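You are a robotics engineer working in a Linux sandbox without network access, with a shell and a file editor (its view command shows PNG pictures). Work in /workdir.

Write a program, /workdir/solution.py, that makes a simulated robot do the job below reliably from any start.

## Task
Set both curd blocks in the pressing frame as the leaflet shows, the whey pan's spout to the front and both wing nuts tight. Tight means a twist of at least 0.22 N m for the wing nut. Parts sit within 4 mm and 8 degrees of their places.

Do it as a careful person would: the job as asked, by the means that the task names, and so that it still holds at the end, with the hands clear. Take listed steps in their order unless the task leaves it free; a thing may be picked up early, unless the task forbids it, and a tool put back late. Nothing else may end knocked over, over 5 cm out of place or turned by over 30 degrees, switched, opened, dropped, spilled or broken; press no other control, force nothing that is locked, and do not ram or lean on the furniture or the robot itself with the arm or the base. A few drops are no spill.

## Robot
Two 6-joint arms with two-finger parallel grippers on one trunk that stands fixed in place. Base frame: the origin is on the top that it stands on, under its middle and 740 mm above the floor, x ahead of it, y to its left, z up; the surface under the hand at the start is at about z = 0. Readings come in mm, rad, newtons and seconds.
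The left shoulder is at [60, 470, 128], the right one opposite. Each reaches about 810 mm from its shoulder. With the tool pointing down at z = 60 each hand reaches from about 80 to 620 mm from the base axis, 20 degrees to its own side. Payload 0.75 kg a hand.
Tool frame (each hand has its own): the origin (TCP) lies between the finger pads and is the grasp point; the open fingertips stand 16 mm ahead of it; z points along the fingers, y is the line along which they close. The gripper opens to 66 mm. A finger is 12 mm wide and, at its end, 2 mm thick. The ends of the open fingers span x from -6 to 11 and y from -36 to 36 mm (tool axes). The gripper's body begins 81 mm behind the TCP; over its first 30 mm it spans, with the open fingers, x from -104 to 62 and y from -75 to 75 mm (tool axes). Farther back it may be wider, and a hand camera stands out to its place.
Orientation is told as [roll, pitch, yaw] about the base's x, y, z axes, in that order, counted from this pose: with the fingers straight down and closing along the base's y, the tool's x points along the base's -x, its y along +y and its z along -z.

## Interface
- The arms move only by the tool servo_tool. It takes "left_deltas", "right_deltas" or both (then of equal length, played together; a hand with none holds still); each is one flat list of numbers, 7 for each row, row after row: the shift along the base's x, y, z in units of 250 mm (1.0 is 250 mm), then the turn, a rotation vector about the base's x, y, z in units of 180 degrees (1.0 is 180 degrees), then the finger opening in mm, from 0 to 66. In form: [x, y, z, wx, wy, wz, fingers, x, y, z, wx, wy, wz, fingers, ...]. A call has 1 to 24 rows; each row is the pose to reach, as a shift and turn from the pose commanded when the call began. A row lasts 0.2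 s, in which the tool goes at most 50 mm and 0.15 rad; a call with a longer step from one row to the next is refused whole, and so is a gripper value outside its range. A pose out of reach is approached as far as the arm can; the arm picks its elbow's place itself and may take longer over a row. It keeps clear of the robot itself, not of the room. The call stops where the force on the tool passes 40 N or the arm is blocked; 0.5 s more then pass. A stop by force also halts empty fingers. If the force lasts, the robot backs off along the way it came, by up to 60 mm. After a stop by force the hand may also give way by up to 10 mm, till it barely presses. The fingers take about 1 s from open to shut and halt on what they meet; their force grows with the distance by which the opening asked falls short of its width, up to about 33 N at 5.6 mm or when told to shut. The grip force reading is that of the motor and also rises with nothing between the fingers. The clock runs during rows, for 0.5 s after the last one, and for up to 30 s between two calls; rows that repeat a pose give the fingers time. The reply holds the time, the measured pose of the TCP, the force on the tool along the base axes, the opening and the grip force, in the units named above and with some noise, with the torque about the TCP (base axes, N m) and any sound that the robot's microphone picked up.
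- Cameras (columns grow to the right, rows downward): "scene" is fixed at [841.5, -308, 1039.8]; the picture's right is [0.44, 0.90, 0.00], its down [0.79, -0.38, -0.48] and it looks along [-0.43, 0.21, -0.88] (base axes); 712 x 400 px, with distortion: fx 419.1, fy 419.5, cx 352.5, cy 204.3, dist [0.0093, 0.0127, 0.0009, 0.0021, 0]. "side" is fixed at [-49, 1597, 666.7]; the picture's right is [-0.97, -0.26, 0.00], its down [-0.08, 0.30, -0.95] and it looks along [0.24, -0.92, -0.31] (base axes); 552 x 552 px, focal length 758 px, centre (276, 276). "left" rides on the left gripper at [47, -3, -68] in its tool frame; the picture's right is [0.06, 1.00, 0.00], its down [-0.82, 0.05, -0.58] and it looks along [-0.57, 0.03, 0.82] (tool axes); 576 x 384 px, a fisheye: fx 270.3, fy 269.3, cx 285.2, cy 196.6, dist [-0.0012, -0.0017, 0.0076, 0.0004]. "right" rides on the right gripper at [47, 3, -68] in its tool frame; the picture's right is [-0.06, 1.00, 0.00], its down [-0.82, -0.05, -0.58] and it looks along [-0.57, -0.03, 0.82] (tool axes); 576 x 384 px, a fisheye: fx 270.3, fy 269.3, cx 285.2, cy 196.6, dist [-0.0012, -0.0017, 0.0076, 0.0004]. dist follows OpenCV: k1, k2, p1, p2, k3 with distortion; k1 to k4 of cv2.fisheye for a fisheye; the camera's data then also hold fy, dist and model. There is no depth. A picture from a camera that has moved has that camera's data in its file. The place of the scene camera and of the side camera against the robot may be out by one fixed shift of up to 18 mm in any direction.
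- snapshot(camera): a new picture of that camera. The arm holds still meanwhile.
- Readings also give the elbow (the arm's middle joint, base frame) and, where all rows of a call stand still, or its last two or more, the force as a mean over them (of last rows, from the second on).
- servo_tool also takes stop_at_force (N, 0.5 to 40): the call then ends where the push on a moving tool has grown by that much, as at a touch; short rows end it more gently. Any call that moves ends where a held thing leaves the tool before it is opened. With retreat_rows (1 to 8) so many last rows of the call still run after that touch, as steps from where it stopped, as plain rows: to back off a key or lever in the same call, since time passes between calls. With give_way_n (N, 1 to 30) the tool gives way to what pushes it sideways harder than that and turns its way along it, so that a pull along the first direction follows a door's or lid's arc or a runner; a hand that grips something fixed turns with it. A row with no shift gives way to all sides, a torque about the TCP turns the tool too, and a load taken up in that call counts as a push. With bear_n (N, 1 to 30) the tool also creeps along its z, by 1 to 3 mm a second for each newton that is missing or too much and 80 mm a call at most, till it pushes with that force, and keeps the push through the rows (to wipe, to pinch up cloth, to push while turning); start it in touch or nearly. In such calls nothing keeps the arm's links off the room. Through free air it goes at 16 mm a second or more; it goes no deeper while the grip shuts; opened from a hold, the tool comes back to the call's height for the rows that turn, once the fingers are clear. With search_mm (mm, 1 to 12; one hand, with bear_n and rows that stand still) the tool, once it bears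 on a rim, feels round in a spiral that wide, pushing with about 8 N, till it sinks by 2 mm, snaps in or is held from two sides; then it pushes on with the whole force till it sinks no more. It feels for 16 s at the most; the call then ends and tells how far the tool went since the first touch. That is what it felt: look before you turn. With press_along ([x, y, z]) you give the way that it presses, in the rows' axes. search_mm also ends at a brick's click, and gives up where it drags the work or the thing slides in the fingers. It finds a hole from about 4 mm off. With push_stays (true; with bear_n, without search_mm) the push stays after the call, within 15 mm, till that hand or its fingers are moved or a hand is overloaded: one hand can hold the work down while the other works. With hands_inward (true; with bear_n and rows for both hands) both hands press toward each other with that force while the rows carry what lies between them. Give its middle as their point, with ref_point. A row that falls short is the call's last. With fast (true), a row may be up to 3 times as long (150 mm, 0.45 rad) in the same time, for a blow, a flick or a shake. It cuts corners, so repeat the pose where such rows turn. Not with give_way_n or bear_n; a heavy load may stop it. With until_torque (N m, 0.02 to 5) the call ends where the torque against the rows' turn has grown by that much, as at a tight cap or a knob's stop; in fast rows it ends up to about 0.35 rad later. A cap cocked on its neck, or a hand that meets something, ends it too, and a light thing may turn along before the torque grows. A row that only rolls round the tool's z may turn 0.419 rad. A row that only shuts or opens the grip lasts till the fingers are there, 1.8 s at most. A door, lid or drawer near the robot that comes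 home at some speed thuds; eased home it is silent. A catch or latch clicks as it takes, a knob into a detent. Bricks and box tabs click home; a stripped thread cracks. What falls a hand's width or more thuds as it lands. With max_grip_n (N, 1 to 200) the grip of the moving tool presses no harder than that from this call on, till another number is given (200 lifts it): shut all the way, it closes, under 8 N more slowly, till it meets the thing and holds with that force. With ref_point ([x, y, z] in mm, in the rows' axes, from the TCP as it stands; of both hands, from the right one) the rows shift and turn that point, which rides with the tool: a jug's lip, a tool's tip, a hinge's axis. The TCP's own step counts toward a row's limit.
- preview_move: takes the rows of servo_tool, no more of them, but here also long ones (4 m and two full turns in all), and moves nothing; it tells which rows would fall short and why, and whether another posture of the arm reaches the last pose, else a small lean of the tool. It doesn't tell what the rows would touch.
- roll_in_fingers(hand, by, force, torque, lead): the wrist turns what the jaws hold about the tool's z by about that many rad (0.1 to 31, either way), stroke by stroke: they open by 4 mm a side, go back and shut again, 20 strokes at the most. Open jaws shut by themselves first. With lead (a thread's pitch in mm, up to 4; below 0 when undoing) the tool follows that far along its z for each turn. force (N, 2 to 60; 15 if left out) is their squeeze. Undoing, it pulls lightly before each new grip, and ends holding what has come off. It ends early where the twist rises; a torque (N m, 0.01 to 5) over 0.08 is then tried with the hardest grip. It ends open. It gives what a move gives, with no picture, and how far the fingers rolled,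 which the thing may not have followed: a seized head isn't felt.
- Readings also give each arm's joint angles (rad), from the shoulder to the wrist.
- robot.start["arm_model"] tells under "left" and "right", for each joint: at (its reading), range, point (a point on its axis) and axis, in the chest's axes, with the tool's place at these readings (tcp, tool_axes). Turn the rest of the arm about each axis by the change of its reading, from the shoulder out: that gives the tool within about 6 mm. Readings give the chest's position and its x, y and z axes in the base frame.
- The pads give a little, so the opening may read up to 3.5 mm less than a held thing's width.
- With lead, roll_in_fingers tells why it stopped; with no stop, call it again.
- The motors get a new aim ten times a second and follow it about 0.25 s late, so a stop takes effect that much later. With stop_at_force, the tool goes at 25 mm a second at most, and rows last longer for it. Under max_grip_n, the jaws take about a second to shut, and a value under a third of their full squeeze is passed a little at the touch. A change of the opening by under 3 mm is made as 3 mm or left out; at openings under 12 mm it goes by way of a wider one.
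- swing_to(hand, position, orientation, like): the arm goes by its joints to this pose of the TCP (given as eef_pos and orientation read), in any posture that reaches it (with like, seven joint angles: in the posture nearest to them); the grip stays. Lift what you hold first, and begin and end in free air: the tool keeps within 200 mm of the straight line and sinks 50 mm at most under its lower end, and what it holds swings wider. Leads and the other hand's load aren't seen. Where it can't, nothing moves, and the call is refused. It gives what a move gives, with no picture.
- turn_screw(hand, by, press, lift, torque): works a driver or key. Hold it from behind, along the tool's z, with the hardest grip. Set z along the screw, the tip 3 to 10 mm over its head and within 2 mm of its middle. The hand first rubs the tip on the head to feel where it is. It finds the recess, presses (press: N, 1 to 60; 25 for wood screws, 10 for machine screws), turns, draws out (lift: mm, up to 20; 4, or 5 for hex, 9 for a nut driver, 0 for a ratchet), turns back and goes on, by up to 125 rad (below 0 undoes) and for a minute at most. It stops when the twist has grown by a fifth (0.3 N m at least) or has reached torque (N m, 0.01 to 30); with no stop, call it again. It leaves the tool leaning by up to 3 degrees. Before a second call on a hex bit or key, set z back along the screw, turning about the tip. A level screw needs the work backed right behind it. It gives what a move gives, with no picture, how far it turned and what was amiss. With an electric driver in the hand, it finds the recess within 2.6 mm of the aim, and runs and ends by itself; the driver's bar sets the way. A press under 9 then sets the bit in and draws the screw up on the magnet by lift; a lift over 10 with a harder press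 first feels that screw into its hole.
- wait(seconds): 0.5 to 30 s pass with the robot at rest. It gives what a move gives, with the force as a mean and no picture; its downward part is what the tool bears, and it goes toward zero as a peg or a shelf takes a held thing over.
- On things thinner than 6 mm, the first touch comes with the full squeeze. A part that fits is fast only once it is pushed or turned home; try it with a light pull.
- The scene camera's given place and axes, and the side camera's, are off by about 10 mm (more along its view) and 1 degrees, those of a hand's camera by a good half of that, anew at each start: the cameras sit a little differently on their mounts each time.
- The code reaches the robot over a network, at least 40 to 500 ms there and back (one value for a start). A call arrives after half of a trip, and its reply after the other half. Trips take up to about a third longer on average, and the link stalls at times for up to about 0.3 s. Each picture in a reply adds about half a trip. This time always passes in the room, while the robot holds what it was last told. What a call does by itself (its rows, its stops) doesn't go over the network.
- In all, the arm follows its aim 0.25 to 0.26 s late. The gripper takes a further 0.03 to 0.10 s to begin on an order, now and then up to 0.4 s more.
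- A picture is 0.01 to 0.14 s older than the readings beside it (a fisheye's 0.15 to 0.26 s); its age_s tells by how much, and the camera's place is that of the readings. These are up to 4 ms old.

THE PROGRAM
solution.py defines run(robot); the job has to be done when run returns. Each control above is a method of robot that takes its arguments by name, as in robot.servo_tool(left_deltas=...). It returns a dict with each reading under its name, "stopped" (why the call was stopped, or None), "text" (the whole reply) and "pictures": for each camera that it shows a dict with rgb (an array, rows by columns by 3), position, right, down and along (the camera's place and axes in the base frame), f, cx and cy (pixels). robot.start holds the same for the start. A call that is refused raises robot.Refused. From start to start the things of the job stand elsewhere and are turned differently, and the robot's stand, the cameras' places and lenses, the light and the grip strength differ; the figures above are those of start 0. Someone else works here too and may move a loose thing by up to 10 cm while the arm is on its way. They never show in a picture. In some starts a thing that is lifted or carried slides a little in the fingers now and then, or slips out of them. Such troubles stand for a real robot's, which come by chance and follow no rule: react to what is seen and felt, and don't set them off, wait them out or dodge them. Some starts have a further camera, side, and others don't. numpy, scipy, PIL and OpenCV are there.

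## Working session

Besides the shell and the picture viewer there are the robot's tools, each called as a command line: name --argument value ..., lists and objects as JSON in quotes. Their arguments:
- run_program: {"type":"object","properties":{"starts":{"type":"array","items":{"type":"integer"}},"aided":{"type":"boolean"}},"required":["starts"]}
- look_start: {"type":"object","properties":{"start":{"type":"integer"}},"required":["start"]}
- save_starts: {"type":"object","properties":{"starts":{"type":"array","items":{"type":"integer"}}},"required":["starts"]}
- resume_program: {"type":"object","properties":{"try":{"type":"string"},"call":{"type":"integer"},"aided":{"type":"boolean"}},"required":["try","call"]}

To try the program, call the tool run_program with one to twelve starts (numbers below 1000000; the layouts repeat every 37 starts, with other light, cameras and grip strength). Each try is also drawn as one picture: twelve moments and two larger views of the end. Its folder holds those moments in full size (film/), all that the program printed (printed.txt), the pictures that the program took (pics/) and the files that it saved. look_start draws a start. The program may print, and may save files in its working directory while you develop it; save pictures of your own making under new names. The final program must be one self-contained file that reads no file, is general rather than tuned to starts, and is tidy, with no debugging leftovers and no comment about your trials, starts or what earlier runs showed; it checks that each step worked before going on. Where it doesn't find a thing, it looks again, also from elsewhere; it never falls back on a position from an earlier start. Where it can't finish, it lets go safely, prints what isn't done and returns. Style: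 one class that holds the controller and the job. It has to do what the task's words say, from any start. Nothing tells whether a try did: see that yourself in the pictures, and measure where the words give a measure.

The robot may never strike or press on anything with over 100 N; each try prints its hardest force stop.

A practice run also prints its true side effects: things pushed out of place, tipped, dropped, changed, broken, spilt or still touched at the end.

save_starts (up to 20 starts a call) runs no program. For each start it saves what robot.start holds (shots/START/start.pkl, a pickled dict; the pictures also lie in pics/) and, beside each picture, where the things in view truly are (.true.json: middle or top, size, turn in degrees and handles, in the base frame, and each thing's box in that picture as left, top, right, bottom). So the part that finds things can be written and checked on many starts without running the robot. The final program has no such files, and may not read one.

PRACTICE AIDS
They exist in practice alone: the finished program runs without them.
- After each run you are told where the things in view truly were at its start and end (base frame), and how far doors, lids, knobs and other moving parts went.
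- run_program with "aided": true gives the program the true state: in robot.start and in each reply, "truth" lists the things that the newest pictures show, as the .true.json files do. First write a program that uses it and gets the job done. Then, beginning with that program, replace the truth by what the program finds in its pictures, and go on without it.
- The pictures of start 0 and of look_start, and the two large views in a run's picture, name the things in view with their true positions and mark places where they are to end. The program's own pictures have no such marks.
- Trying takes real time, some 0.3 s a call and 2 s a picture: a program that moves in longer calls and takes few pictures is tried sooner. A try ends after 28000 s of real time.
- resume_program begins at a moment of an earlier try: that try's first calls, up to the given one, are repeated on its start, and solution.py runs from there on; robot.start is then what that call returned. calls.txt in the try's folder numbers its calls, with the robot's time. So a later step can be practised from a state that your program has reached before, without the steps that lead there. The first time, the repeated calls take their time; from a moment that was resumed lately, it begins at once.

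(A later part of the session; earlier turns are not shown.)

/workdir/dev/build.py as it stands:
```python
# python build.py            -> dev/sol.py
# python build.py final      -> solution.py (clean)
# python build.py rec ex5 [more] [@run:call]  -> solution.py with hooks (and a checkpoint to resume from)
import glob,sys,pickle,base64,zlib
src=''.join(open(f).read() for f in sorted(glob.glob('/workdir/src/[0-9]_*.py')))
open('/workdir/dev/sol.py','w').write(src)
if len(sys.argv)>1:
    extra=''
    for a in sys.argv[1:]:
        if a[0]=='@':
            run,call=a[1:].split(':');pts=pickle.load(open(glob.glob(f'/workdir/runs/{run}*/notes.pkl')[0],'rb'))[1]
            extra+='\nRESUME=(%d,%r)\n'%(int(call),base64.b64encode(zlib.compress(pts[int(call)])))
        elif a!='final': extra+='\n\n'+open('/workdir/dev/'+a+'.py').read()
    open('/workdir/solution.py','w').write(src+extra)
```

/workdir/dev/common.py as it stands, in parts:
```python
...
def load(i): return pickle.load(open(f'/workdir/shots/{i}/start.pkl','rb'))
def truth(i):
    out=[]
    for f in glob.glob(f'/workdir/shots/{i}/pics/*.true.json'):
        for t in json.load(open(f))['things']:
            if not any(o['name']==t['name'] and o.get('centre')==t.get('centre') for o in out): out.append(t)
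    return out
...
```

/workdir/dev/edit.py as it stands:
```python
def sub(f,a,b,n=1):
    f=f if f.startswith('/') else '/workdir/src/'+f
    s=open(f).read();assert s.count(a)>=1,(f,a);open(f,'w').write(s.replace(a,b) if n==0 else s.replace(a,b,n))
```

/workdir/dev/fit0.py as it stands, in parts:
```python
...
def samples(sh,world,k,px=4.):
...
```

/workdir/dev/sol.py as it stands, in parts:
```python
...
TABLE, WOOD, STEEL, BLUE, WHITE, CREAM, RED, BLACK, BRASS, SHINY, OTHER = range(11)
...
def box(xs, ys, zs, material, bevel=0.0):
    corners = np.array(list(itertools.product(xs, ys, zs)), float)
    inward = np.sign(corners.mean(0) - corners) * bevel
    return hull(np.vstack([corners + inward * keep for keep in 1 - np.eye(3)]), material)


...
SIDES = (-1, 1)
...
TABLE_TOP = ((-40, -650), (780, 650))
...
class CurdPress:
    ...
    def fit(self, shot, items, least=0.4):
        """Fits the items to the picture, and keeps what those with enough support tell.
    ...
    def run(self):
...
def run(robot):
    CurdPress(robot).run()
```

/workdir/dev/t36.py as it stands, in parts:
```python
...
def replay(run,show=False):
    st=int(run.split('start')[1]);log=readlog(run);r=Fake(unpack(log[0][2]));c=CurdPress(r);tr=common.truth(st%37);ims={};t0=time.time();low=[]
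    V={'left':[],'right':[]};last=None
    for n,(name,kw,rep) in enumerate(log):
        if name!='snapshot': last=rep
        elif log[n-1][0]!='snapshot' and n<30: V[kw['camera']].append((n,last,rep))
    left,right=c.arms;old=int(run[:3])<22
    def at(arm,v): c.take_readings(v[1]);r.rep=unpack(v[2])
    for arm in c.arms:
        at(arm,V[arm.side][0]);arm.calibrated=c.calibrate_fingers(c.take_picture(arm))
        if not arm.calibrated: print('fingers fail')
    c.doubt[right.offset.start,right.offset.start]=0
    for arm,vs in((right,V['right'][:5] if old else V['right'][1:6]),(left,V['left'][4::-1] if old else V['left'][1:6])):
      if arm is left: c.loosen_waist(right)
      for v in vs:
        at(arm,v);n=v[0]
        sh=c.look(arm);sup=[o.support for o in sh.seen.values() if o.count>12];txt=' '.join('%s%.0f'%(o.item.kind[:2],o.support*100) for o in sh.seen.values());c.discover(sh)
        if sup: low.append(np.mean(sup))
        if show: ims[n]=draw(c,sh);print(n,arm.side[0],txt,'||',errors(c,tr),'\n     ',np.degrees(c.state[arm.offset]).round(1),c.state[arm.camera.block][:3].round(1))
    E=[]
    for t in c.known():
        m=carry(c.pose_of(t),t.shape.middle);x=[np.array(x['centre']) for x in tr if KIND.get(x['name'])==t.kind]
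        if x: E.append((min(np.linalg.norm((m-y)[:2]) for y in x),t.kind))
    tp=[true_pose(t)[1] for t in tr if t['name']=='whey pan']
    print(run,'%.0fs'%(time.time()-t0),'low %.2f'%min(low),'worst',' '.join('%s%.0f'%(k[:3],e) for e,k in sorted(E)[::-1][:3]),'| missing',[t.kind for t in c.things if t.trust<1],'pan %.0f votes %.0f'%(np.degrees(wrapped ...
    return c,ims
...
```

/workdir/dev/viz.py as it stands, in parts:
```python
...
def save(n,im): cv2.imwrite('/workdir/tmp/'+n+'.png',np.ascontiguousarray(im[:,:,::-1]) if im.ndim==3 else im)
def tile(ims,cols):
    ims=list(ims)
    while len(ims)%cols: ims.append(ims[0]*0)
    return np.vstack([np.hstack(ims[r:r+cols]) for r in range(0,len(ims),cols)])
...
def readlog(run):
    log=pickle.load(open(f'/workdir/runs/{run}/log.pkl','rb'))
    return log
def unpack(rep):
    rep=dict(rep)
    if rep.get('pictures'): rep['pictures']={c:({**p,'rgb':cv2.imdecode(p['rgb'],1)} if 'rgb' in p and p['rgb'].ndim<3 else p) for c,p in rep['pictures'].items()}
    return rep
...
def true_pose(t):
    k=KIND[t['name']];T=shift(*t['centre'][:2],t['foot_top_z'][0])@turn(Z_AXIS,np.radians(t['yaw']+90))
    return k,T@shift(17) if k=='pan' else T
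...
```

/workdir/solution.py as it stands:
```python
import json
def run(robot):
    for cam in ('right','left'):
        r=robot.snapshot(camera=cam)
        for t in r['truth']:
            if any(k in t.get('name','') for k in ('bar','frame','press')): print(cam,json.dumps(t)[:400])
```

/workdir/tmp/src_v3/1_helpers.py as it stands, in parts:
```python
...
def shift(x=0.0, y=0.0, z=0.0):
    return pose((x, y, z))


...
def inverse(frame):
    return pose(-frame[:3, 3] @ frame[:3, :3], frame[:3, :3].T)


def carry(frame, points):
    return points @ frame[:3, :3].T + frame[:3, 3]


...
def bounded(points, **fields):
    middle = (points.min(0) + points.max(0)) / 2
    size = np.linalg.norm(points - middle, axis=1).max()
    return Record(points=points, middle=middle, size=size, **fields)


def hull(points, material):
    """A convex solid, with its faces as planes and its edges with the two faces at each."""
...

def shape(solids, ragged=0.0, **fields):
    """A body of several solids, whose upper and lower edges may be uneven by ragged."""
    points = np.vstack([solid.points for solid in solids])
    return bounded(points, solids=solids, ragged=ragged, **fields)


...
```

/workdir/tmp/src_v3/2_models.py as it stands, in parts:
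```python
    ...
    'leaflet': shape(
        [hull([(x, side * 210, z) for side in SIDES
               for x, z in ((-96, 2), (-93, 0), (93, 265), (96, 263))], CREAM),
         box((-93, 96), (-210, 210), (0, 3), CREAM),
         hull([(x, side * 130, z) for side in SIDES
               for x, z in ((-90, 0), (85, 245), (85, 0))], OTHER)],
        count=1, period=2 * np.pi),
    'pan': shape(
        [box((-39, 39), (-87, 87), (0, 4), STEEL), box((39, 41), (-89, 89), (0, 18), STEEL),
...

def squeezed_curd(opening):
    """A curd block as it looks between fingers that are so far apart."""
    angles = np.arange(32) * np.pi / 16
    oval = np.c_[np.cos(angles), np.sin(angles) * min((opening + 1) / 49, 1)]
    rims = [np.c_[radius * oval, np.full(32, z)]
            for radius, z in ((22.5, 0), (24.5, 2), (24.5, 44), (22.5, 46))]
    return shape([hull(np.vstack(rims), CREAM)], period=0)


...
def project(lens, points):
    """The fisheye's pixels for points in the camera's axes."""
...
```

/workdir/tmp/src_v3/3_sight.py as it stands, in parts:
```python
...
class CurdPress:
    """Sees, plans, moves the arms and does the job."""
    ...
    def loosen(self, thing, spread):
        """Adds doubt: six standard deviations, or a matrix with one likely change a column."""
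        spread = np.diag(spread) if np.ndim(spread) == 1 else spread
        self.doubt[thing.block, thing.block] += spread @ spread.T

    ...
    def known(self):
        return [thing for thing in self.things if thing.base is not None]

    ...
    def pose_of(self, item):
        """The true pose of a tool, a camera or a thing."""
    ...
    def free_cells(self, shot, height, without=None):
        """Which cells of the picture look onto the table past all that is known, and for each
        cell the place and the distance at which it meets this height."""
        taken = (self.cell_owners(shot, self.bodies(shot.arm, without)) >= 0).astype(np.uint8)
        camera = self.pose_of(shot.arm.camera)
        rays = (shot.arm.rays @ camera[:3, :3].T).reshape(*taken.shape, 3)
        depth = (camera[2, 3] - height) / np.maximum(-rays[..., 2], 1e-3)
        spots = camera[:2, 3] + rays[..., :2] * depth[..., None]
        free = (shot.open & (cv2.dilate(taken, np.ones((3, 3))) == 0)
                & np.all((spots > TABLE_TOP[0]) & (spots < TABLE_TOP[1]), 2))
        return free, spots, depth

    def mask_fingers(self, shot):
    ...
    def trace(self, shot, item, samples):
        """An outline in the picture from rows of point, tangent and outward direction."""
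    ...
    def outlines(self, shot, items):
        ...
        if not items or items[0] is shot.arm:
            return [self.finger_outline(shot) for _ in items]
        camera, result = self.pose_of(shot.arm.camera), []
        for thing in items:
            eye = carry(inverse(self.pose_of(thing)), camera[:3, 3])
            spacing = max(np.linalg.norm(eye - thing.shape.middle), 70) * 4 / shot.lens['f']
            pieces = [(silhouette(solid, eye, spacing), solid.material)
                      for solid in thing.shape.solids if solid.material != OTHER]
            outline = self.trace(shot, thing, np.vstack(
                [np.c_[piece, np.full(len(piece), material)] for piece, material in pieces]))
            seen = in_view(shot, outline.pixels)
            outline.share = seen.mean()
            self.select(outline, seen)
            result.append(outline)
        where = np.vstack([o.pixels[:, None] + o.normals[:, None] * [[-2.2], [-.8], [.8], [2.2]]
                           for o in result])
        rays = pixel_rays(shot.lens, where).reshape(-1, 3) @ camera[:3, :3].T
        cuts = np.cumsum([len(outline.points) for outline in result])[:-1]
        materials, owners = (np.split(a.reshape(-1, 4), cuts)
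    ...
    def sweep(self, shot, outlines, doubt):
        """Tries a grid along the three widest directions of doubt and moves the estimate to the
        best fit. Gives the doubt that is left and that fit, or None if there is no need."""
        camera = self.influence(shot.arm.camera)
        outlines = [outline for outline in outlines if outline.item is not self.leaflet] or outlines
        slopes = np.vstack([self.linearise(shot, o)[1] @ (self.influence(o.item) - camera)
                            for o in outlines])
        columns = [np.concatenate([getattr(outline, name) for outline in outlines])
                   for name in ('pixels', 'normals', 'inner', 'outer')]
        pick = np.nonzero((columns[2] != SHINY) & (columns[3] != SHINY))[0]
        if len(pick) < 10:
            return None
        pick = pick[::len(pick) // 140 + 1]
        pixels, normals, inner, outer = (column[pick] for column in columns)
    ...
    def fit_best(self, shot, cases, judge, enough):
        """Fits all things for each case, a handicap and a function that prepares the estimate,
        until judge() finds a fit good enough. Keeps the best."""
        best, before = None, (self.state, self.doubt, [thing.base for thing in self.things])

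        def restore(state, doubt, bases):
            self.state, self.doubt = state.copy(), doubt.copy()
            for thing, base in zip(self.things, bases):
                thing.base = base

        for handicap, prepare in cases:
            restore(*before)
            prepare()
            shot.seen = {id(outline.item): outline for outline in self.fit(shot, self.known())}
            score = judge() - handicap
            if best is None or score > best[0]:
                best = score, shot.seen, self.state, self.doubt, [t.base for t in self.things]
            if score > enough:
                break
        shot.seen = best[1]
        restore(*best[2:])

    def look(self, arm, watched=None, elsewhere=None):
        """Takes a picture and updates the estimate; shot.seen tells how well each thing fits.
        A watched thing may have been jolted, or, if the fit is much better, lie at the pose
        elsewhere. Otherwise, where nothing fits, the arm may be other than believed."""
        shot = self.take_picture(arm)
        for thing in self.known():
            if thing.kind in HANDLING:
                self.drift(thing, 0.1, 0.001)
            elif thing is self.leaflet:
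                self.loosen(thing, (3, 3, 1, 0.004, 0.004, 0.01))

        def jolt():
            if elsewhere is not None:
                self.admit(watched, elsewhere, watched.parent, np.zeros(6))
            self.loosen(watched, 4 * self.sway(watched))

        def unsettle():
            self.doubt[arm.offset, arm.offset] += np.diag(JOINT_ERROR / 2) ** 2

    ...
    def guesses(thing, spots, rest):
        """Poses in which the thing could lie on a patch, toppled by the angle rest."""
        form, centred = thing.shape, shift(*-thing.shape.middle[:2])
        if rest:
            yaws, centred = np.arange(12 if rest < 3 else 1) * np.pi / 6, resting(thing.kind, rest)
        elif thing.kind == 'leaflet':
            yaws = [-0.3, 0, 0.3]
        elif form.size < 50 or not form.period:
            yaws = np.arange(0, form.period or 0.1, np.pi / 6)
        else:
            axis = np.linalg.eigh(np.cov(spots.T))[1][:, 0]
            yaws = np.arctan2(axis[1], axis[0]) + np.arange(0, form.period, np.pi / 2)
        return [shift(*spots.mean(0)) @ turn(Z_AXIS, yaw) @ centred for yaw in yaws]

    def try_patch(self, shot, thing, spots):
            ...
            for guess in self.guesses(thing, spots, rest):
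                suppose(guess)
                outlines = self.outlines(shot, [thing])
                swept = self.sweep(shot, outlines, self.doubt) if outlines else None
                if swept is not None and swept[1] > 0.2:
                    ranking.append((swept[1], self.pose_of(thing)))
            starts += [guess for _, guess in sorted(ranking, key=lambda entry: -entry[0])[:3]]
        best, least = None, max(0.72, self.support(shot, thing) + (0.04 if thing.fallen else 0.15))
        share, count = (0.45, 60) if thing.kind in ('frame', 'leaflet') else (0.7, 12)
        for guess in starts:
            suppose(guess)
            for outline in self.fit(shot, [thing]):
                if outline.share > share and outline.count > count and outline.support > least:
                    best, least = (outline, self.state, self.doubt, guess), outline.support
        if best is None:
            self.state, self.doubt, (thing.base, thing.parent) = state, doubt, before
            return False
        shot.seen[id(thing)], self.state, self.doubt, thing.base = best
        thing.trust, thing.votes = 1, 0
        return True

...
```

View /workdir/tmp/look.png

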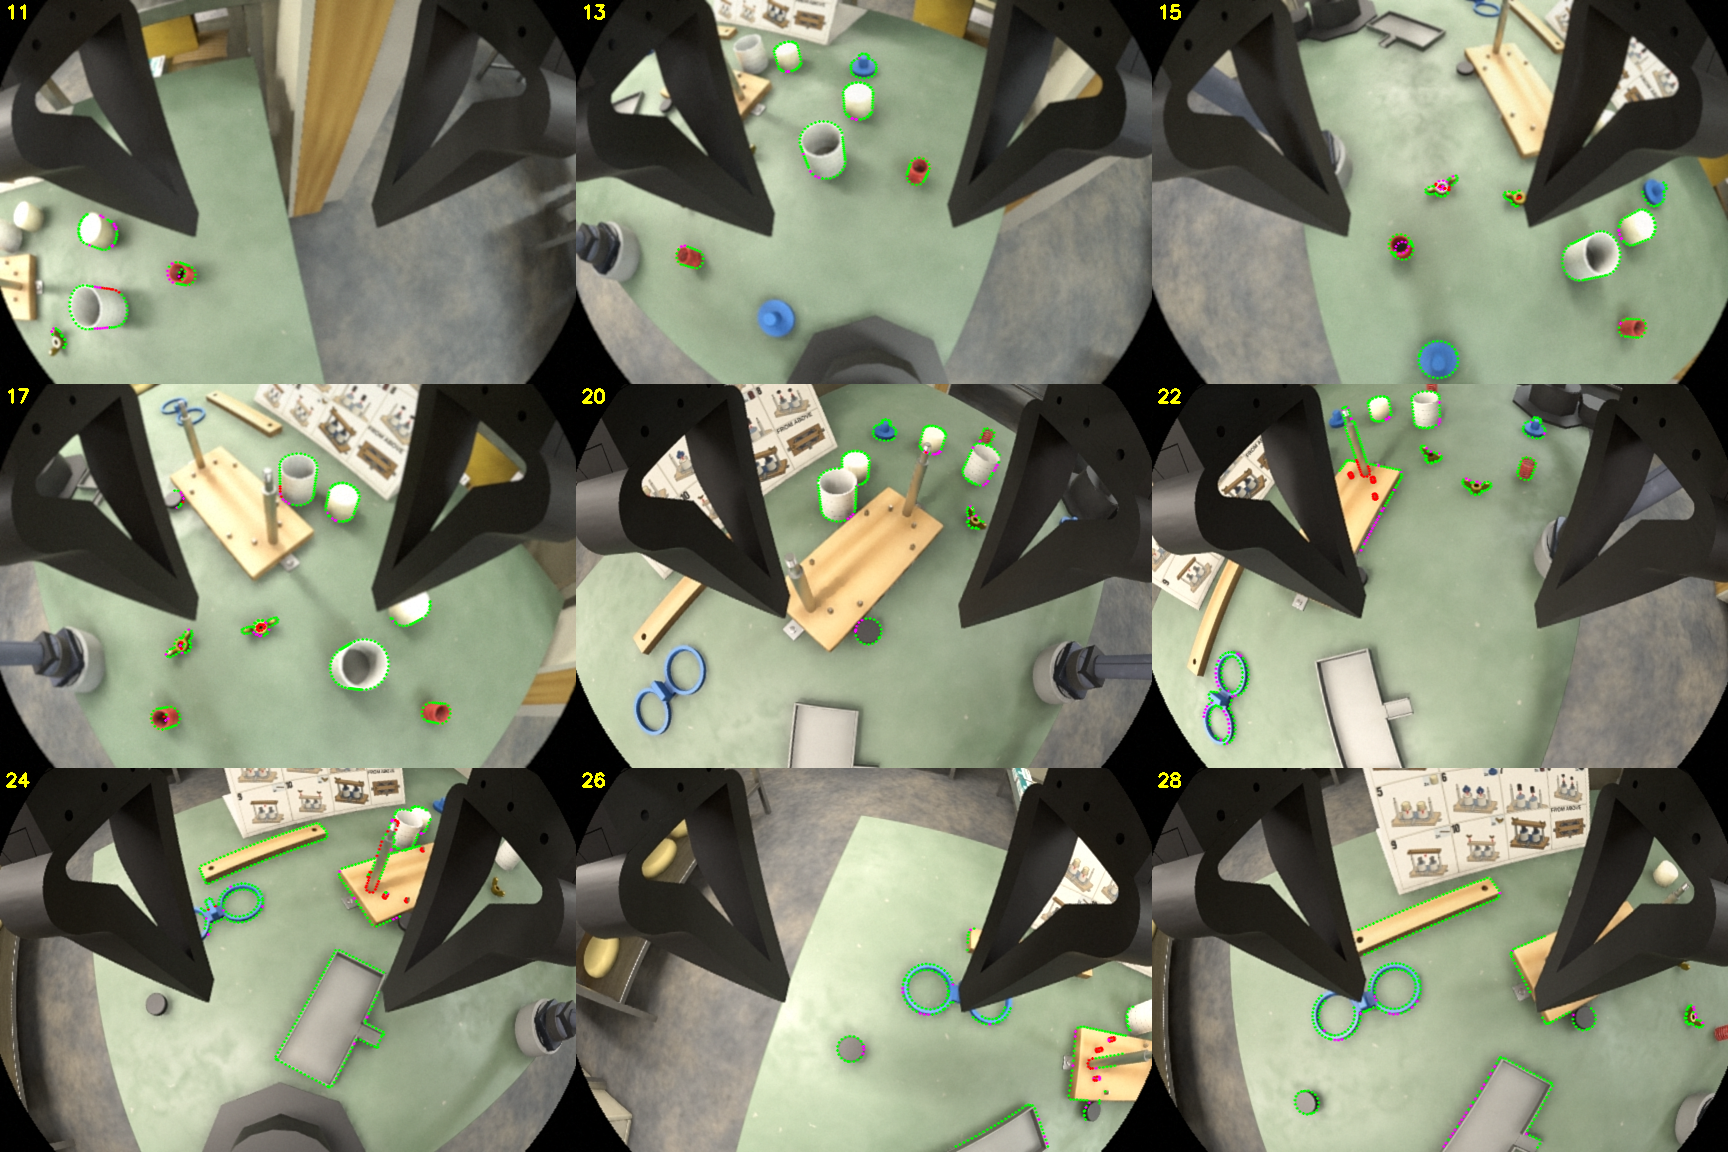

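```bash
cd /workdir/dev; export OPENBLAS_NUM_THREADS=1; cat viz.py | head -60; cat common.py | head -50; python - <<'E'
import common
for t in common.truth(19):
    if t['name']=='leaflet': print(t)
E
python - <<'E'
from viz import *
for r,n in (('19',401),('19',511),('11',355),('12',357),('25',370),('16',381)):
    notes,pts=pickle.load(open(f'/workdir/runs/023_start{r}/notes.pkl','rb'))
    P=dict(notes[n]['poses']);import common
    tr=[t for t in common.truth(int(r)) if t['name']=='leaflet'][0]
    L=P['leaflet'];print(r,n,L[:3,3],np.degrees(Rotation.from_matrix(L[:3,:3]).as_rotvec()),tr['centre'],tr['yaw'],P['frame'][:3,3],[ (o[0],round(o[1],2)) for o in notes[n]['out'] if o[0]=='leaflet'])
E
```

```text
from sol import *
import pickle,time
np.set_printoptions(precision=2,suppress=True,linewidth=190)
KIND={'whey pan':'pan','mould guide':'guide','baby mould':'mould','curd block':'curd','mould follower':'follower','press spring':'spring','spring pad':'pad','pressing bar':'bar','wing nut':'nut','leaflet':'leaflet'}
def save(n,im): cv2.imwrite('/workdir/tmp/'+n+'.png',np.ascontiguousarray(im[:,:,::-1]) if im.ndim==3 else im)
def tile(ims,cols):
    ims=list(ims)
    while len(ims)%cols: ims.append(ims[0]*0)
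    return np.vstack([np.hstack(ims[r:r+cols]) for r in range(0,len(ims),cols)])
PAL=np.array([(0,110,0),(220,160,80),(130,130,130),(0,0,255),(255,255,255),(255,255,120),(255,0,0),(60,0,60),(255,120,0),(0,0,0),(0,0,0)],np.float32)
def classes(shot): return np.clip(np.einsum('khw,kc->hwc',shot.likely/shot.likely.sum(0),PAL),0,255).astype(np.uint8)
def draw(c,shot,outlines=None,sc=1,base=None,flip=True):
    im=(shot.lens['rgb'] if base is None else base).copy()
    m=cv2.resize(shot.open.astype(np.uint8),im.shape[1::-1],interpolation=cv2.INTER_NEAREST);im[(m==0),0]=np.minimum(im[m==0,0].astype(int)+35,255)
    if sc!=1: im=cv2.resize(im,None,fx=sc,fy=sc,interpolation=cv2.INTER_CUBIC)
    outlines=list(shot.seen.values()) if outlines is None else outlines;T=[]
    for o in outlines:
        if o.item.kind!='arm' and o.item.base is None: continue
        px=c.linearise(shot,o)[0];miss=((px-o.found)*o.normals).sum(1)
        for u,w,d in zip(px,o.score,miss): cv2.circle(im,tuple(int(x) for x in((u+.5)*sc-.5)*8),7,(255,0,0) if w<.25 else (0,255,0) if abs(d)<1 else (255,0,255),-1,cv2.LINE_AA,3)
        T.append((px.mean(0)*sc,'%s %.2f'%(o.item.kind[:2],o.support)))
    H,W=im.shape[:2]
    if flip: im=np.ascontiguousarray(im[::-1,::-1])
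    for u,t in T: cv2.putText(im,t,(int(W-u[0])+10,int(H-u[1])-10) if flip else (int(u[0]),int(u[1])),0,.4,(255,255,0),1)
    return im
def errors(c,truth):
    out=[]
    for t in c.known():
        T=c.pose_of(t);m=carry(T,t.shape.middle);tr=[np.array(x['centre']) for x in truth if KIND.get(x['name'])==t.kind]
        e=min((m-x for x in tr),key=np.linalg.norm) if tr else m
        out.append('%s(%.0f,%.0f)'%(t.kind[:3],e[0],e[1]))
    return ' '.join(out)
def readlog(run):
    log=pickle.load(open(f'/workdir/runs/{run}/log.pkl','rb'))
    return log
def unpack(rep):
    rep=dict(rep)
    if rep.get('pictures'): rep['pictures']={c:({**p,'rgb':cv2.imdecode(p['rgb'],1)} if 'rgb' in p and p['rgb'].ndim<3 else p) for c,p in rep['pictures'].items()}
    return rep
class Fake:
    class Refused(Exception): pass
    def __init__(s,start): s.start=start
    def snapshot(s,camera): return s.rep
def true_pose(t):
    k=KIND[t['name']];T=shift(*t['centre'][:2],t['foot_top_z'][0])@turn(Z_AXIS,np.radians(t['yaw']+90))
    return k,T@shift(17) if k=='pan' else T
SURV=['011_start1']+['012_start%d'%i for i in(2,3,6,7,8,9,10)]
import pickle,numpy as np,cv2,json,sys,glob
def load(i): return pickle.load(open(f'/workdir/shots/{i}/start.pkl','rb'))
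def truth(i):
    out=[]
    for f in glob.glob(f'/workdir/shots/{i}/pics/*.true.json'):
        for t in json.load(open(f))['things']:
            if not any(o['name']==t['name'] and o.get('centre')==t.get('centre') for o in out): out.append(t)
    return out
np.set_printoptions(precision=3,suppress=True,linewidth=170)
from scipy.spatial.transform import Rotation as Rot
def camR(p):
    R=np.array([p['right'],p['down'],p['along']],float).T
    u,_,v=np.linalg.svd(R); return u@v
def projc(p,X):
    x,y,z=X[...,0],X[...,1],X[...,2]
    fy=p.get('fy',p['f']); k=p.get('dist',np.zeros(5))
    if p.get('model')=='fisheye':
        r=np.hypot(x,y)+1e-9; t=np.arctan2(r,z); t2=t*t
        s=t*(1+t2*(k[0]+t2*(k[1]+t2*(k[2]+t2*k[3]))))/r
        a,b=x*s,y*s
    else:
        z=np.maximum(z,1e-3);a,b=x/z,y/z; r2=np.minimum(a*a+b*b,4); s=1+r2*(k[0]+r2*(k[1]+r2*k[4]))
        a,b=a*s+2*k[2]*a*b+k[3]*(r2+2*a*a),b*s+k[2]*(r2+2*b*b)+2*k[3]*a*b
    return np.stack([p['f']*a+p['cx'],fy*b+p['cy']],-1)
def proj(p,X): return projc(p,(np.asarray(X,float)-p['position'])@camR(p))
def topdown(p,z=0,res=2.,xr=(-50,800),yr=(-700,700)):
    xs=np.arange(xr[1],xr[0],-res);ys=np.arange(yr[1],yr[0],-res)
    X=np.stack([*np.meshgrid(xs,ys,indexing='ij'),np.full((len(xs),len(ys)),z)],-1)
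    uv=proj(p,X).astype(np.float32)
    return cv2.remap(p['rgb'],uv[...,0],uv[...,1],cv2.INTER_LINEAR)
def save(n,im): cv2.imwrite('/workdir/tmp/'+n+'.png',np.ascontiguousarray(im[:,:,::-1]) if im.ndim==3 else im)
def tile(ims,cols):
    ims=list(ims)
    while len(ims)%cols: ims.append(ims[0]*0)
    return np.vstack([np.hstack(ims[r:r+cols]) for r in range(0,len(ims),cols)])
{'name': 'leaflet', 'centre': [683.0, 34.0, 133.0], 'size': [420.0, 193.0, 265.0], 'yaw': -91.0, 'tilt': 0, 'foot_top_z': [0.0, 265.0], 'box': [9, 110, 223, 318]}
19 401 [686.497  28.484  10.919] [ 0.292 -4.084 -0.539] [683.0, 34.0, 133.0] -91.0 [375.861   7.446   0.05 ] [('leaflet', np.float64(0.64))]
19 511 [690.405  25.036   9.84 ] [ 2.833 -5.196  3.328] [683.0, 34.0, 133.0] -91.0 [375.951   7.67    0.043] [('leaflet', np.float64(0.55))]
11 355 [619.087 -62.536  11.667] [-0.35  -5.321 -0.882] [620.0, -54.0, 133.0] -90.0 [321.668   5.873   0.006] [('leaflet', np.float64(0.7))]
12 357 [ 886.374 -435.804   -1.507] [0.074 0.459 1.675] [682.0, -99.0, 133.0] -93.0 [369.661 -38.777   0.121] [('leaflet', np.float64(0.28))]
25 370 [538.351  62.549  -2.404] [0.277 6.043 0.267] [544.0, 51.0, 133.0] -90.0 [216.967  10.877  -0.065] [('leaflet', np.float64(0.8))]
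16 381 [677.846 -31.964   0.475] [-0.693  4.074 -1.453] [685.0, -23.0, 133.0] -90.0 [372.498 -41.059  -0.004] [('leaflet', np.float64(0.58))]
```

```bash
cd /workdir/dev; export OPENBLAS_NUM_THREADS=1; grep -h "refound leaflet" ../runs/02[23]*/trace.txt | head -20; cat > t44.py <<'E'
# true leaflet (placed relative to the frame) drawn over witness pictures
from viz import *
import common
ims=[]
for r,n in (('19',401),('19',511),('11',355),('12',357),('25',370),('16',381)):
    notes,pts=pickle.load(open(f'/workdir/runs/023_start{r}/notes.pkl','rb'));log=readlog(f'023_start{r}')
    P=dict(notes[n]['poses']);T=common.truth(int(r));tr=[t for t in T if t['name']=='leaflet'][0]
    c0={'19':(370,10),'11':(320,10),'12':(370,-40),'25':(220,10),'16':(370,-40)}[r]
    L=P['frame']@shift(-c0[0],-c0[1])@true_pose(tr)[1]
    name,kw,rep=log[n];pic=unpack(rep)['pictures'][kw['camera']];im=pic['rgb'].copy()
    C=np.array([(-96,-210,2),(-96,210,2),(93,210,265),(93,-210,265),(-96,-210,2)],float)
    pts=np.vstack([np.linspace(a,b,30) for a,b in zip(C,C[1:])])
    for u in project(pic,carry(inverse(notes[n]['cam'])@L,pts)): cv2.circle(im,tuple(int(x*8) for x in u),6,(255,0,0),-1,cv2.LINE_AA,3)
    ims.append(im[::-1,::-1])
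save('look',tile(ims,3))
E
python t44.py
```

```text
(no output)
```

View /workdir/tmp/look.png

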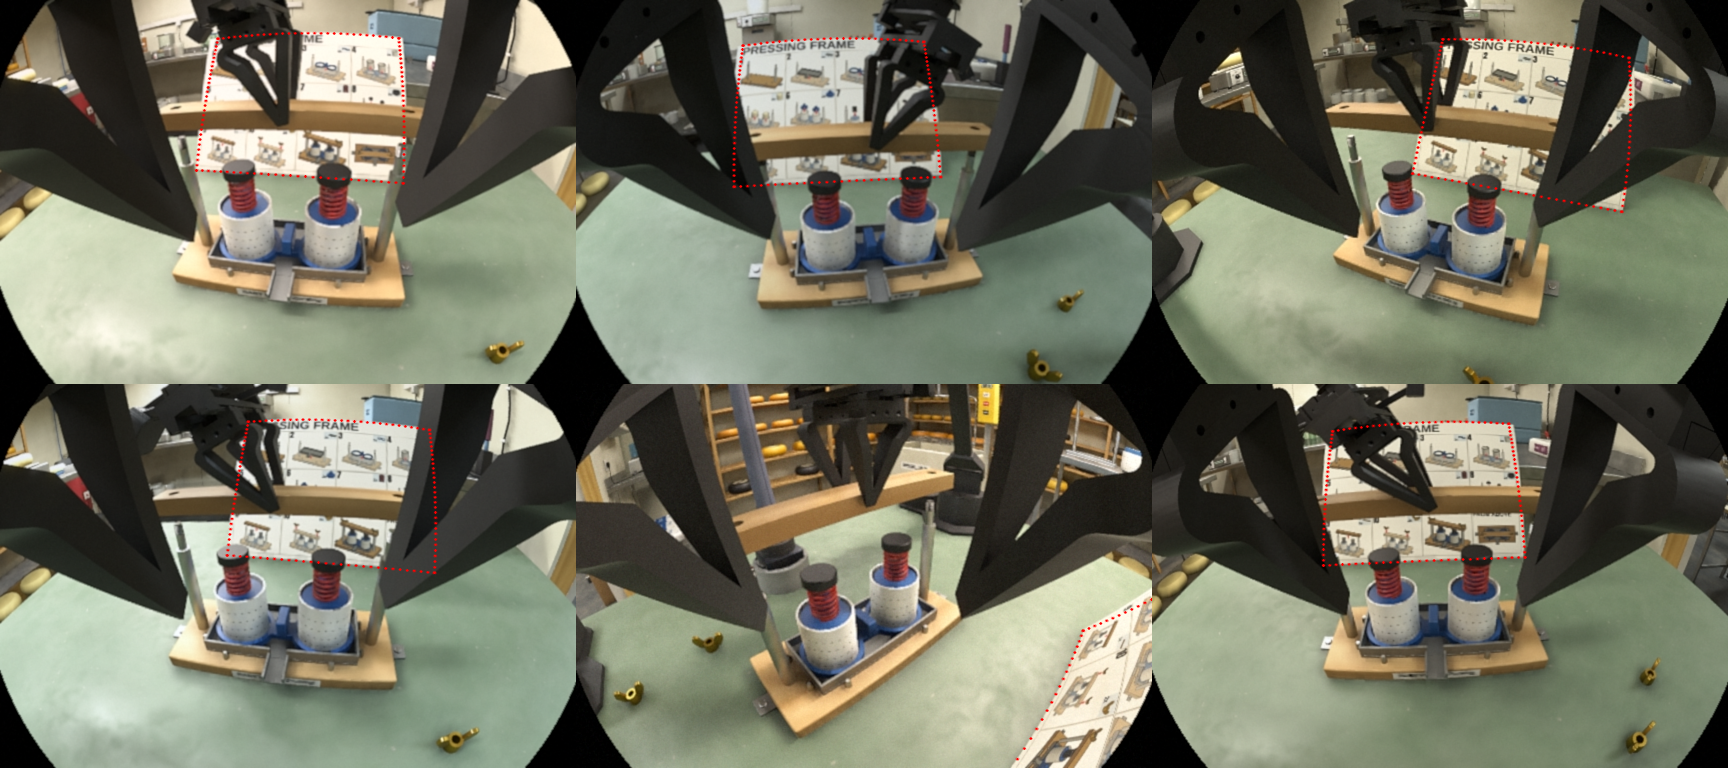

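```bash
cd /workdir/dev; export OPENBLAS_NUM_THREADS=1; cat edit.py; python - <<'E'
from edit import sub
sub('1_helpers','''def shape(solids, ragged=0.0, **fields):
    """A body of several solids, whose upper and lower edges may be uneven by ragged."""
    points = np.vstack([solid.points for solid in solids])
    return bounded(points, solids=solids, ragged=ragged, **fields)
''','''def shape(solids, ragged=0.0, distinct=np.inf, **fields):
    """A body of several solids, whose upper and lower edges may be uneven by ragged. Its outline
    stands out against the background up to the height distinct."""
    points = np.vstack([solid.points for solid in solids])
    return bounded(points, solids=solids, ragged=ragged, distinct=distinct, **fields)
''')
sub('2_models','''        [hull([(x, side * 210, z) for side in SIDES
               for x, z in ((-96, 2), (-93, 0), (93, 265), (96, 263))], CREAM),
         box((-93, 96), (-210, 210), (0, 3), CREAM),
''','''        [box((-93, 96), (-210, 210), (0, 3), CREAM),
         hull([(x, side * 210, z) for side in SIDES
               for x, z in ((-96, 2), (-93, 0), (93, 265), (96, 263))], CREAM),
''')
sub('2_models','''        count=1, period=2 * np.pi),
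    'pan\'''','''        distinct=70, count=1, period=2 * np.pi),
    'pan\'''')
sub('3_sight','''            outline = self.trace(shot, thing, np.vstack(
                [np.c_[piece, np.full(len(piece), material)] for piece, material in pieces]))
''','''            samples = np.vstack([np.c_[piece, np.full(len(piece), material)]
                                 for piece, material in pieces])
            outline = self.trace(shot, thing, samples[samples[:, 2] < thing.shape.distinct])
''')
sub('3_sight','''        outlines = [outline for outline in outlines if outline.item is not self.leaflet] or outlines
''','')
sub('3_sight','''            shot.seen = {id(outline.item): outline for outline in self.fit(shot, self.known())}
''','''            parts = [thing for thing in self.known() if thing is not self.leaflet]
            shot.seen = {id(outline.item): outline for outline in self.fit(shot, parts)}
''')
sub('3_sight','''            elif thing is self.leaflet:
                self.loosen(thing, (3, 3, 1, 0.004, 0.004, 0.01))
''','')
sub('3_sight','''            yaws = [-0.3, 0, 0.3]
''','''            foot = spots[:, 0] < np.percentile(spots[:, 0], 3) + 40
            yaws, spots = [-0.2, 0, 0.2], spots[foot] + (76, 0)
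''')
sub('3_sight','''        share, count = (0.45, 60) if thing.kind in ('frame', 'leaflet') else (0.7, 12)
''','''        share, count = {'frame': (0.45, 60), 'leaflet': (0.6, 50)}.get(thing.kind, (0.7, 12))
''')
sub('3_sight','''                if outline.share > share and outline.count > count and outline.support > least:
''','''                if (outline.share > share and outline.count > count and outline.support > least
                        and on_table(self.pose_of(thing)[:2, 3])):
''')
sub('3_sight','''        thing.trust, thing.votes = 1, 0
''','''        thing.trust, thing.votes = 2 if thing is self.leaflet else 1, 0
''')
sub('3_sight','''        free = (shot.open & (cv2.dilate(taken, np.ones((3, 3))) == 0)
                & np.all((spots > TABLE_TOP[0]) & (spots < TABLE_TOP[1]), 2))
        return free, spots, depth
''','''        return shot.open & (cv2.dilate(taken, np.ones((3, 3))) == 0) & on_table(spots), spots, depth
''')
sub('2_models','''def squeezed_curd(opening):''','''def on_table(spots):
    return np.all((spots > TABLE_TOP[0]) & (spots < TABLE_TOP[1]), -1)


def squeezed_curd(opening):''')
E
python build.py; sed -i "s/'| missing'/'leaflet %.0f'%max([e for e,k in E if k=='leaflet']+[-1]),'| missing'/" t36.py; ls ../runs | cut -c1-3 | uniq -c | tail -14; time python t36.py 023 022
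```

```text
def sub(f,a,b,n=1):
    f=f if f.startswith('/') else '/workdir/src/'+f
    s=open(f).read();assert s.count(a)>=1,(f,a);open(f,'w').write(s.replace(a,b) if n==0 else s.replace(a,b,n))
      1 011
      7 012
      1 013
      2 014
      1 015
      1 016
      3 017
      1 018
     12 019
      1 020
      1 021
     12 022
     12 023
      1 024
023_start12 10s low 0.81 worst lea418 pad6 mou5 leaflet 418 | missing [] pan 1 votes 30
023_start11 11s low 0.89 worst lea9 bar9 spr8 leaflet 9 | missing [] pan -1 votes 37
023_start13 7s low 0.87 worst mou3 lea2 mou2 leaflet 2 | missing [] pan 0 votes 30
023_start15 10s low 0.90 worst fol2 gui1 nut1 leaflet -1 | missing [] pan -0 votes 37
023_start16 9s low 0.86 worst bar4 pan4 gui4 leaflet 2 | missing [] pan 0 votes 31
023_start18 12s low 0.93 worst lea10 mou9 spr8 leaflet 10 | missing [] pan 1 votes 34
023_start19 9s low 0.85 worst bar8 pad8 pad8 leaflet 4 | missing [] pan -0 votes 42
023_start21 7s low 0.90 worst pad4 gui3 pad3 leaflet -1 | missing [] pan 0 votes 29
023_start20 12s low 0.81 worst bar10 gui10 pad10 leaflet -1 | missing ['leaflet'] pan -0 votes 29
023_start23 8s low 0.90 worst spr5 pad5 fol5 leaflet -1 | missing [] pan -0 votes 31
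023_start22 10s low 0.89 worst pad4 pad4 bar4 leaflet 1 | missing [] pan -0 votes 30
022_start11 9s low 0.87 worst bar9 lea9 pad8 leaflet 9 | missing [] pan -1 votes 39
023_start25 11s low 0.71 worst pad8 lea8 pan6 leaflet 8 | missing [] pan 1 votes 18
022_start13 8s low 0.87 worst mou2 lea2 fol2 leaflet 2 | missing [] pan 0 votes 30
022_start12 10s low 0.90 worst mou6 pad6 fol5 leaflet -1 | missing ['leaflet'] pan 1 votes 30
022_start16 7s low 0.89 worst bar4 gui4 pan4 leaflet 1 | missing [] pan 0 votes 32
022_start15 9s low 0.81 worst gui1 nut1 spr1 leaflet -1 | missing [] pan -0 votes 37
022_start18 9s low 0.93 worst lea10 mou9 spr7 leaflet 10 | missing [] pan 1 votes 34
022_start19 9s low 0.79 worst bar9 pad8 pad8 leaflet 5 | missing [] pan -0 votes 42
022_start21 8s low 0.91 worst pad3 gui3 pad3 leaflet -1 | missing [] pan 1 votes 29
022_start20 13s low 0.82 worst bar10 pad10 gui10 leaflet -1 | missing ['leaflet'] pan -0 votes 28
022_start22 11s low 0.86 worst pad5 pad4 bar4 leaflet 0 | missing [] pan -0 votes 30
022_start23 8s low 0.89 worst spr6 fol5 pad5 leaflet -1 | missing [] pan -0 votes 31
022_start25 10s low 0.72 worst lea8 pad8 pan7 leaflet 8 | missing [] pan 0 votes 18Traceback (most recent call last):
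  File "<stdin>", line 2, in <module>
  File "/workdir/dev/edit.py", line 3, in sub
    s=open(f).read();assert s.count(a)>=1,(f,a);open(f,'w').write(s.replace(a,b) if n==0 else s.replace(a,b,n))
      ~~~~^^^
FileNotFoundError: [Errno 2] No such file or directory: '/workdir/src/1_helpers'

real	2m0.457s
user	3m20.255s
sys	0m6.730s
```

```bash
cd /workdir/dev; export OPENBLAS_NUM_THREADS=1; cat > edit.py <<'E'
def sub(f,a,b,n=1):
    f=f if f.startswith('/') else '/workdir/src/'+f+('' if f.endswith('.py') else '.py')
    s=open(f).read();assert s.count(a)>=1,(f,a);open(f,'w').write(s.replace(a,b) if n==0 else s.replace(a,b,n))
E
python - <<'E'
from edit import sub
sub('1_helpers','''def shape(solids, ragged=0.0, **fields):
    """A body of several solids, whose upper and lower edges may be uneven by ragged."""
    points = np.vstack([solid.points for solid in solids])
    return bounded(points, solids=solids, ragged=ragged, **fields)
''','''def shape(solids, ragged=0.0, distinct=np.inf, **fields):
    """A body of several solids, whose upper and lower edges may be uneven by ragged. Its outline
    stands out against the background up to the height distinct."""
    points = np.vstack([solid.points for solid in solids])
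    return bounded(points, solids=solids, ragged=ragged, distinct=distinct, **fields)
''')
sub('2_models','''        [hull([(x, side * 210, z) for side in SIDES
               for x, z in ((-96, 2), (-93, 0), (93, 265), (96, 263))], CREAM),
         box((-93, 96), (-210, 210), (0, 3), CREAM),
''','''        [box((-93, 96), (-210, 210), (0, 3), CREAM),
         hull([(x, side * 210, z) for side in SIDES
               for x, z in ((-96, 2), (-93, 0), (93, 265), (96, 263))], CREAM),
''')
sub('2_models','''        count=1, period=2 * np.pi),
    'pan\'''','''        distinct=70, count=1, period=2 * np.pi),
    'pan\'''')
sub('3_sight','''            outline = self.trace(shot, thing, np.vstack(
                [np.c_[piece, np.full(len(piece), material)] for piece, material in pieces]))
''','''            samples = np.vstack([np.c_[piece, np.full(len(piece), material)]
                                 for piece, material in pieces])
            outline = self.trace(shot, thing, samples[samples[:, 2] < thing.shape.distinct])
''')
sub('3_sight','''        outlines = [outline for outline in outlines if outline.item is not self.leaflet] or outlines
''','')
sub('3_sight','''            shot.seen = {id(outline.item): outline for outline in self.fit(shot, self.known())}
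''','''            parts = [thing for thing in self.known() if thing is not self.leaflet]
            shot.seen = {id(outline.item): outline for outline in self.fit(shot, parts)}
''')
sub('3_sight','''            elif thing is self.leaflet:
                self.loosen(thing, (3, 3, 1, 0.004, 0.004, 0.01))
''','')
sub('3_sight','''            yaws = [-0.3, 0, 0.3]
''','''            foot = spots[:, 0] < np.percentile(spots[:, 0], 3) + 40
            yaws, spots = [-0.2, 0, 0.2], spots[foot] + (76, 0)
''')
sub('3_sight','''        share, count = (0.45, 60) if thing.kind in ('frame', 'leaflet') else (0.7, 12)
''','''        share, count = {'frame': (0.45, 60), 'leaflet': (0.6, 50)}.get(thing.kind, (0.7, 12))
''')
sub('3_sight','''                if outline.share > share and outline.count > count and outline.support > least:
''','''                if (outline.share > share and outline.count > count and outline.support > least
                        and on_table(self.pose_of(thing)[:2, 3])):
''')
sub('3_sight','''        thing.trust, thing.votes = 1, 0
''','''        thing.trust, thing.votes = 2 if thing is self.leaflet else 1, 0
''')
sub('3_sight','''        free = (shot.open & (cv2.dilate(taken, np.ones((3, 3))) == 0)
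                & np.all((spots > TABLE_TOP[0]) & (spots < TABLE_TOP[1]), 2))
        return free, spots, depth
''','''        return shot.open & (cv2.dilate(taken, np.ones((3, 3))) == 0) & on_table(spots), spots, depth
''')
sub('2_models','''def squeezed_curd(opening):''','''def on_table(spots):
    return np.all((spots > TABLE_TOP[0]) & (spots < TABLE_TOP[1]), -1)


def squeezed_curd(opening):''')
E
python build.py; cat > t45.py <<'E'
# leaflet detection in the recorded surveys
import t36,sol,sys,glob
from viz import *
import io,contextlib
orig=CurdPress.try_patch
def f(run):
    L=[]
    def tp(s,shot,thing,spots):
        if thing.kind!='leaflet': return orig(s,shot,thing,spots)
        F=s.fit;best=[]
        def fit(*a,**k):
            o=F(*a,**k);best.extend((x.support,x.share,x.count,*s.pose_of(thing)[:2,3]) for x in o);return o
        s.fit=fit;r=orig(s,shot,thing,spots);del s.fit
        if best: L.append('%s%s %.2f/%.2f/%d(%.0f,%.0f)'%('*' if r else '',shot.arm.side[0],*max(best)))
        return r
    CurdPress.try_patch=tp
    with contextlib.redirect_stdout(io.StringIO()) as o: c,_=t36.replay(run)
    t=o.getvalue().split()
    print(run[:3],run[9:],'err',t[t.index('|')-1],None if c.leaflet.base is None else c.pose_of(c.leaflet)[:2,3].round(),' '.join(L[-4:]),' '.join(t[t.index('missing')+1:t.index('missing')+3]),flush=True)
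from multiprocessing import Pool
runs=[x.split('/')[-1] for p in sys.argv[1:] for x in sorted(glob.glob('/workdir/runs/'+p+'*'))]
with Pool(2) as P: P.map(f,runs,1)
E
python t45.py 023 019 012
```

```text
023 12 err -1 None  ['leaflet'] pan
023 11 err 9 [623. -63.] r 1.00/0.56/61(596,-31) *r 0.99/0.76/97(603,-43) [] pan
023 13 err 2 [686. -73.] *r 1.00/0.63/92(686,-68) [] pan
023 15 err -1 [671.   3.] r 0.98/0.60/82(681,-8) *r 0.91/0.70/98(675,10) [] pan
023 16 err 6 [690. -25.] *r 0.95/0.72/98(694,-25) [] pan
023 18 err 12 [644.  40.] r 0.89/0.55/60(652,37) r 0.49/0.75/94(842,-550) *r 0.91/0.67/78(642,41) [] pan
023 19 err 10 [692.  29.] *r 0.95/0.65/85(696,28) [] pan
023 20 err -1 None r 0.91/0.53/65(712,89) r 0.56/0.71/64(416,-54) r 0.56/0.82/82(417,130) ['leaflet'] pan
023 21 err -1 [ 632. -104.] *r 0.99/0.72/77(629,-103) [] pan
023 23 err -1 [697. -22.] *r 0.98/0.91/132(711,-32) [] pan
023 22 err 3 [623. -59.] *r 0.88/0.82/84(612,-40) [] pan
023 25 err 5 [541.  55.] r 0.58/0.78/120(735,-249) *r 0.88/0.71/84(552,47) [] pan
019 1 err -1 [686. -60.] *l 0.97/0.80/115(684,-56) [] pan
019 14 err 9 [ 678. -108.] *r 1.00/0.82/121(663,-84) [] pan
019 17 err -1 [697.   7.] *r 0.93/0.80/107(711,-6) ['frame'] pan
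019 2 err 7 [ 624. -116.] *r 1.00/0.77/105(708,-143) [] pan
019 3 err -1 [690.  34.] r 0.86/0.59/82(691,36) *r 0.75/0.61/83(683,43) [] pan
019 31 err -1 [684. -61.] *r 0.96/1.00/154(695,-62) [] pan
019 5 err -1 [677.  78.] *r 0.98/0.70/90(688,78) [] pan
019 4 err -1 [658.  53.] r 0.98/0.51/69(653,53) r 0.96/0.55/77(657,61) *r 0.98/0.75/109(651,61) [] pan
019 7 err -1 [680. -15.] *r 0.98/0.66/93(697,-35) [] pan
019 6 err -1 [692. -48.] *r 0.99/0.89/130(699,-54) [] pan
019 9 err 3 [581. -90.] *r 0.99/0.60/68(567,-79) [] pan
019 8 err -1 [689. -23.] r 0.90/0.50/65(700,50) *l 0.99/0.56/87(682,59) [] pan
012 10 err -1 [695. -30.] *r 0.96/0.78/109(699,-34) ['spring'] pan
012 2 err 7 [ 623. -118.] *r 1.00/0.81/110(706,-114) ['spring'] pan
012 3 err -1 [689.  41.] r 0.84/0.60/82(691,36) *r 0.86/0.67/91(683,47) ['pad'] pan
012 6 err -1 [692. -49.] *r 0.99/0.89/130(700,-56) ['follower'] pan
012 7 err -1 [680. -15.] *r 0.96/0.65/92(697,-37) [] pan
012 9 err 4 [580. -91.] *r 1.00/0.60/69(568,-79) ['pad'] pan
012 8 err -1 None r 0.90/0.50/66(699,54) l 1.00/0.47/72(685,58) ['leaflet', 'pad']
```

```bash
cd /workdir/dev; export OPENBLAS_NUM_THREADS=1; cat > t46.py <<'E'
from viz import *
import sys
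ims=[]
for run,ns in (('023_start12',(9,13,17,20,24,28)),('023_start20',(9,17,28))):
    log=readlog(run)
    for n in ns:
        name,kw,rep=log[n];im=unpack(rep)['pictures'][kw['camera']]['rgb'][::-1,::-1].copy();cv2.putText(im,run[9:]+':%d'%n,(5,18),0,.6,(255,255,0),2);ims.append(im)
save('look',tile(ims,3))
E
python t46.py
```

```text
(no output)
```

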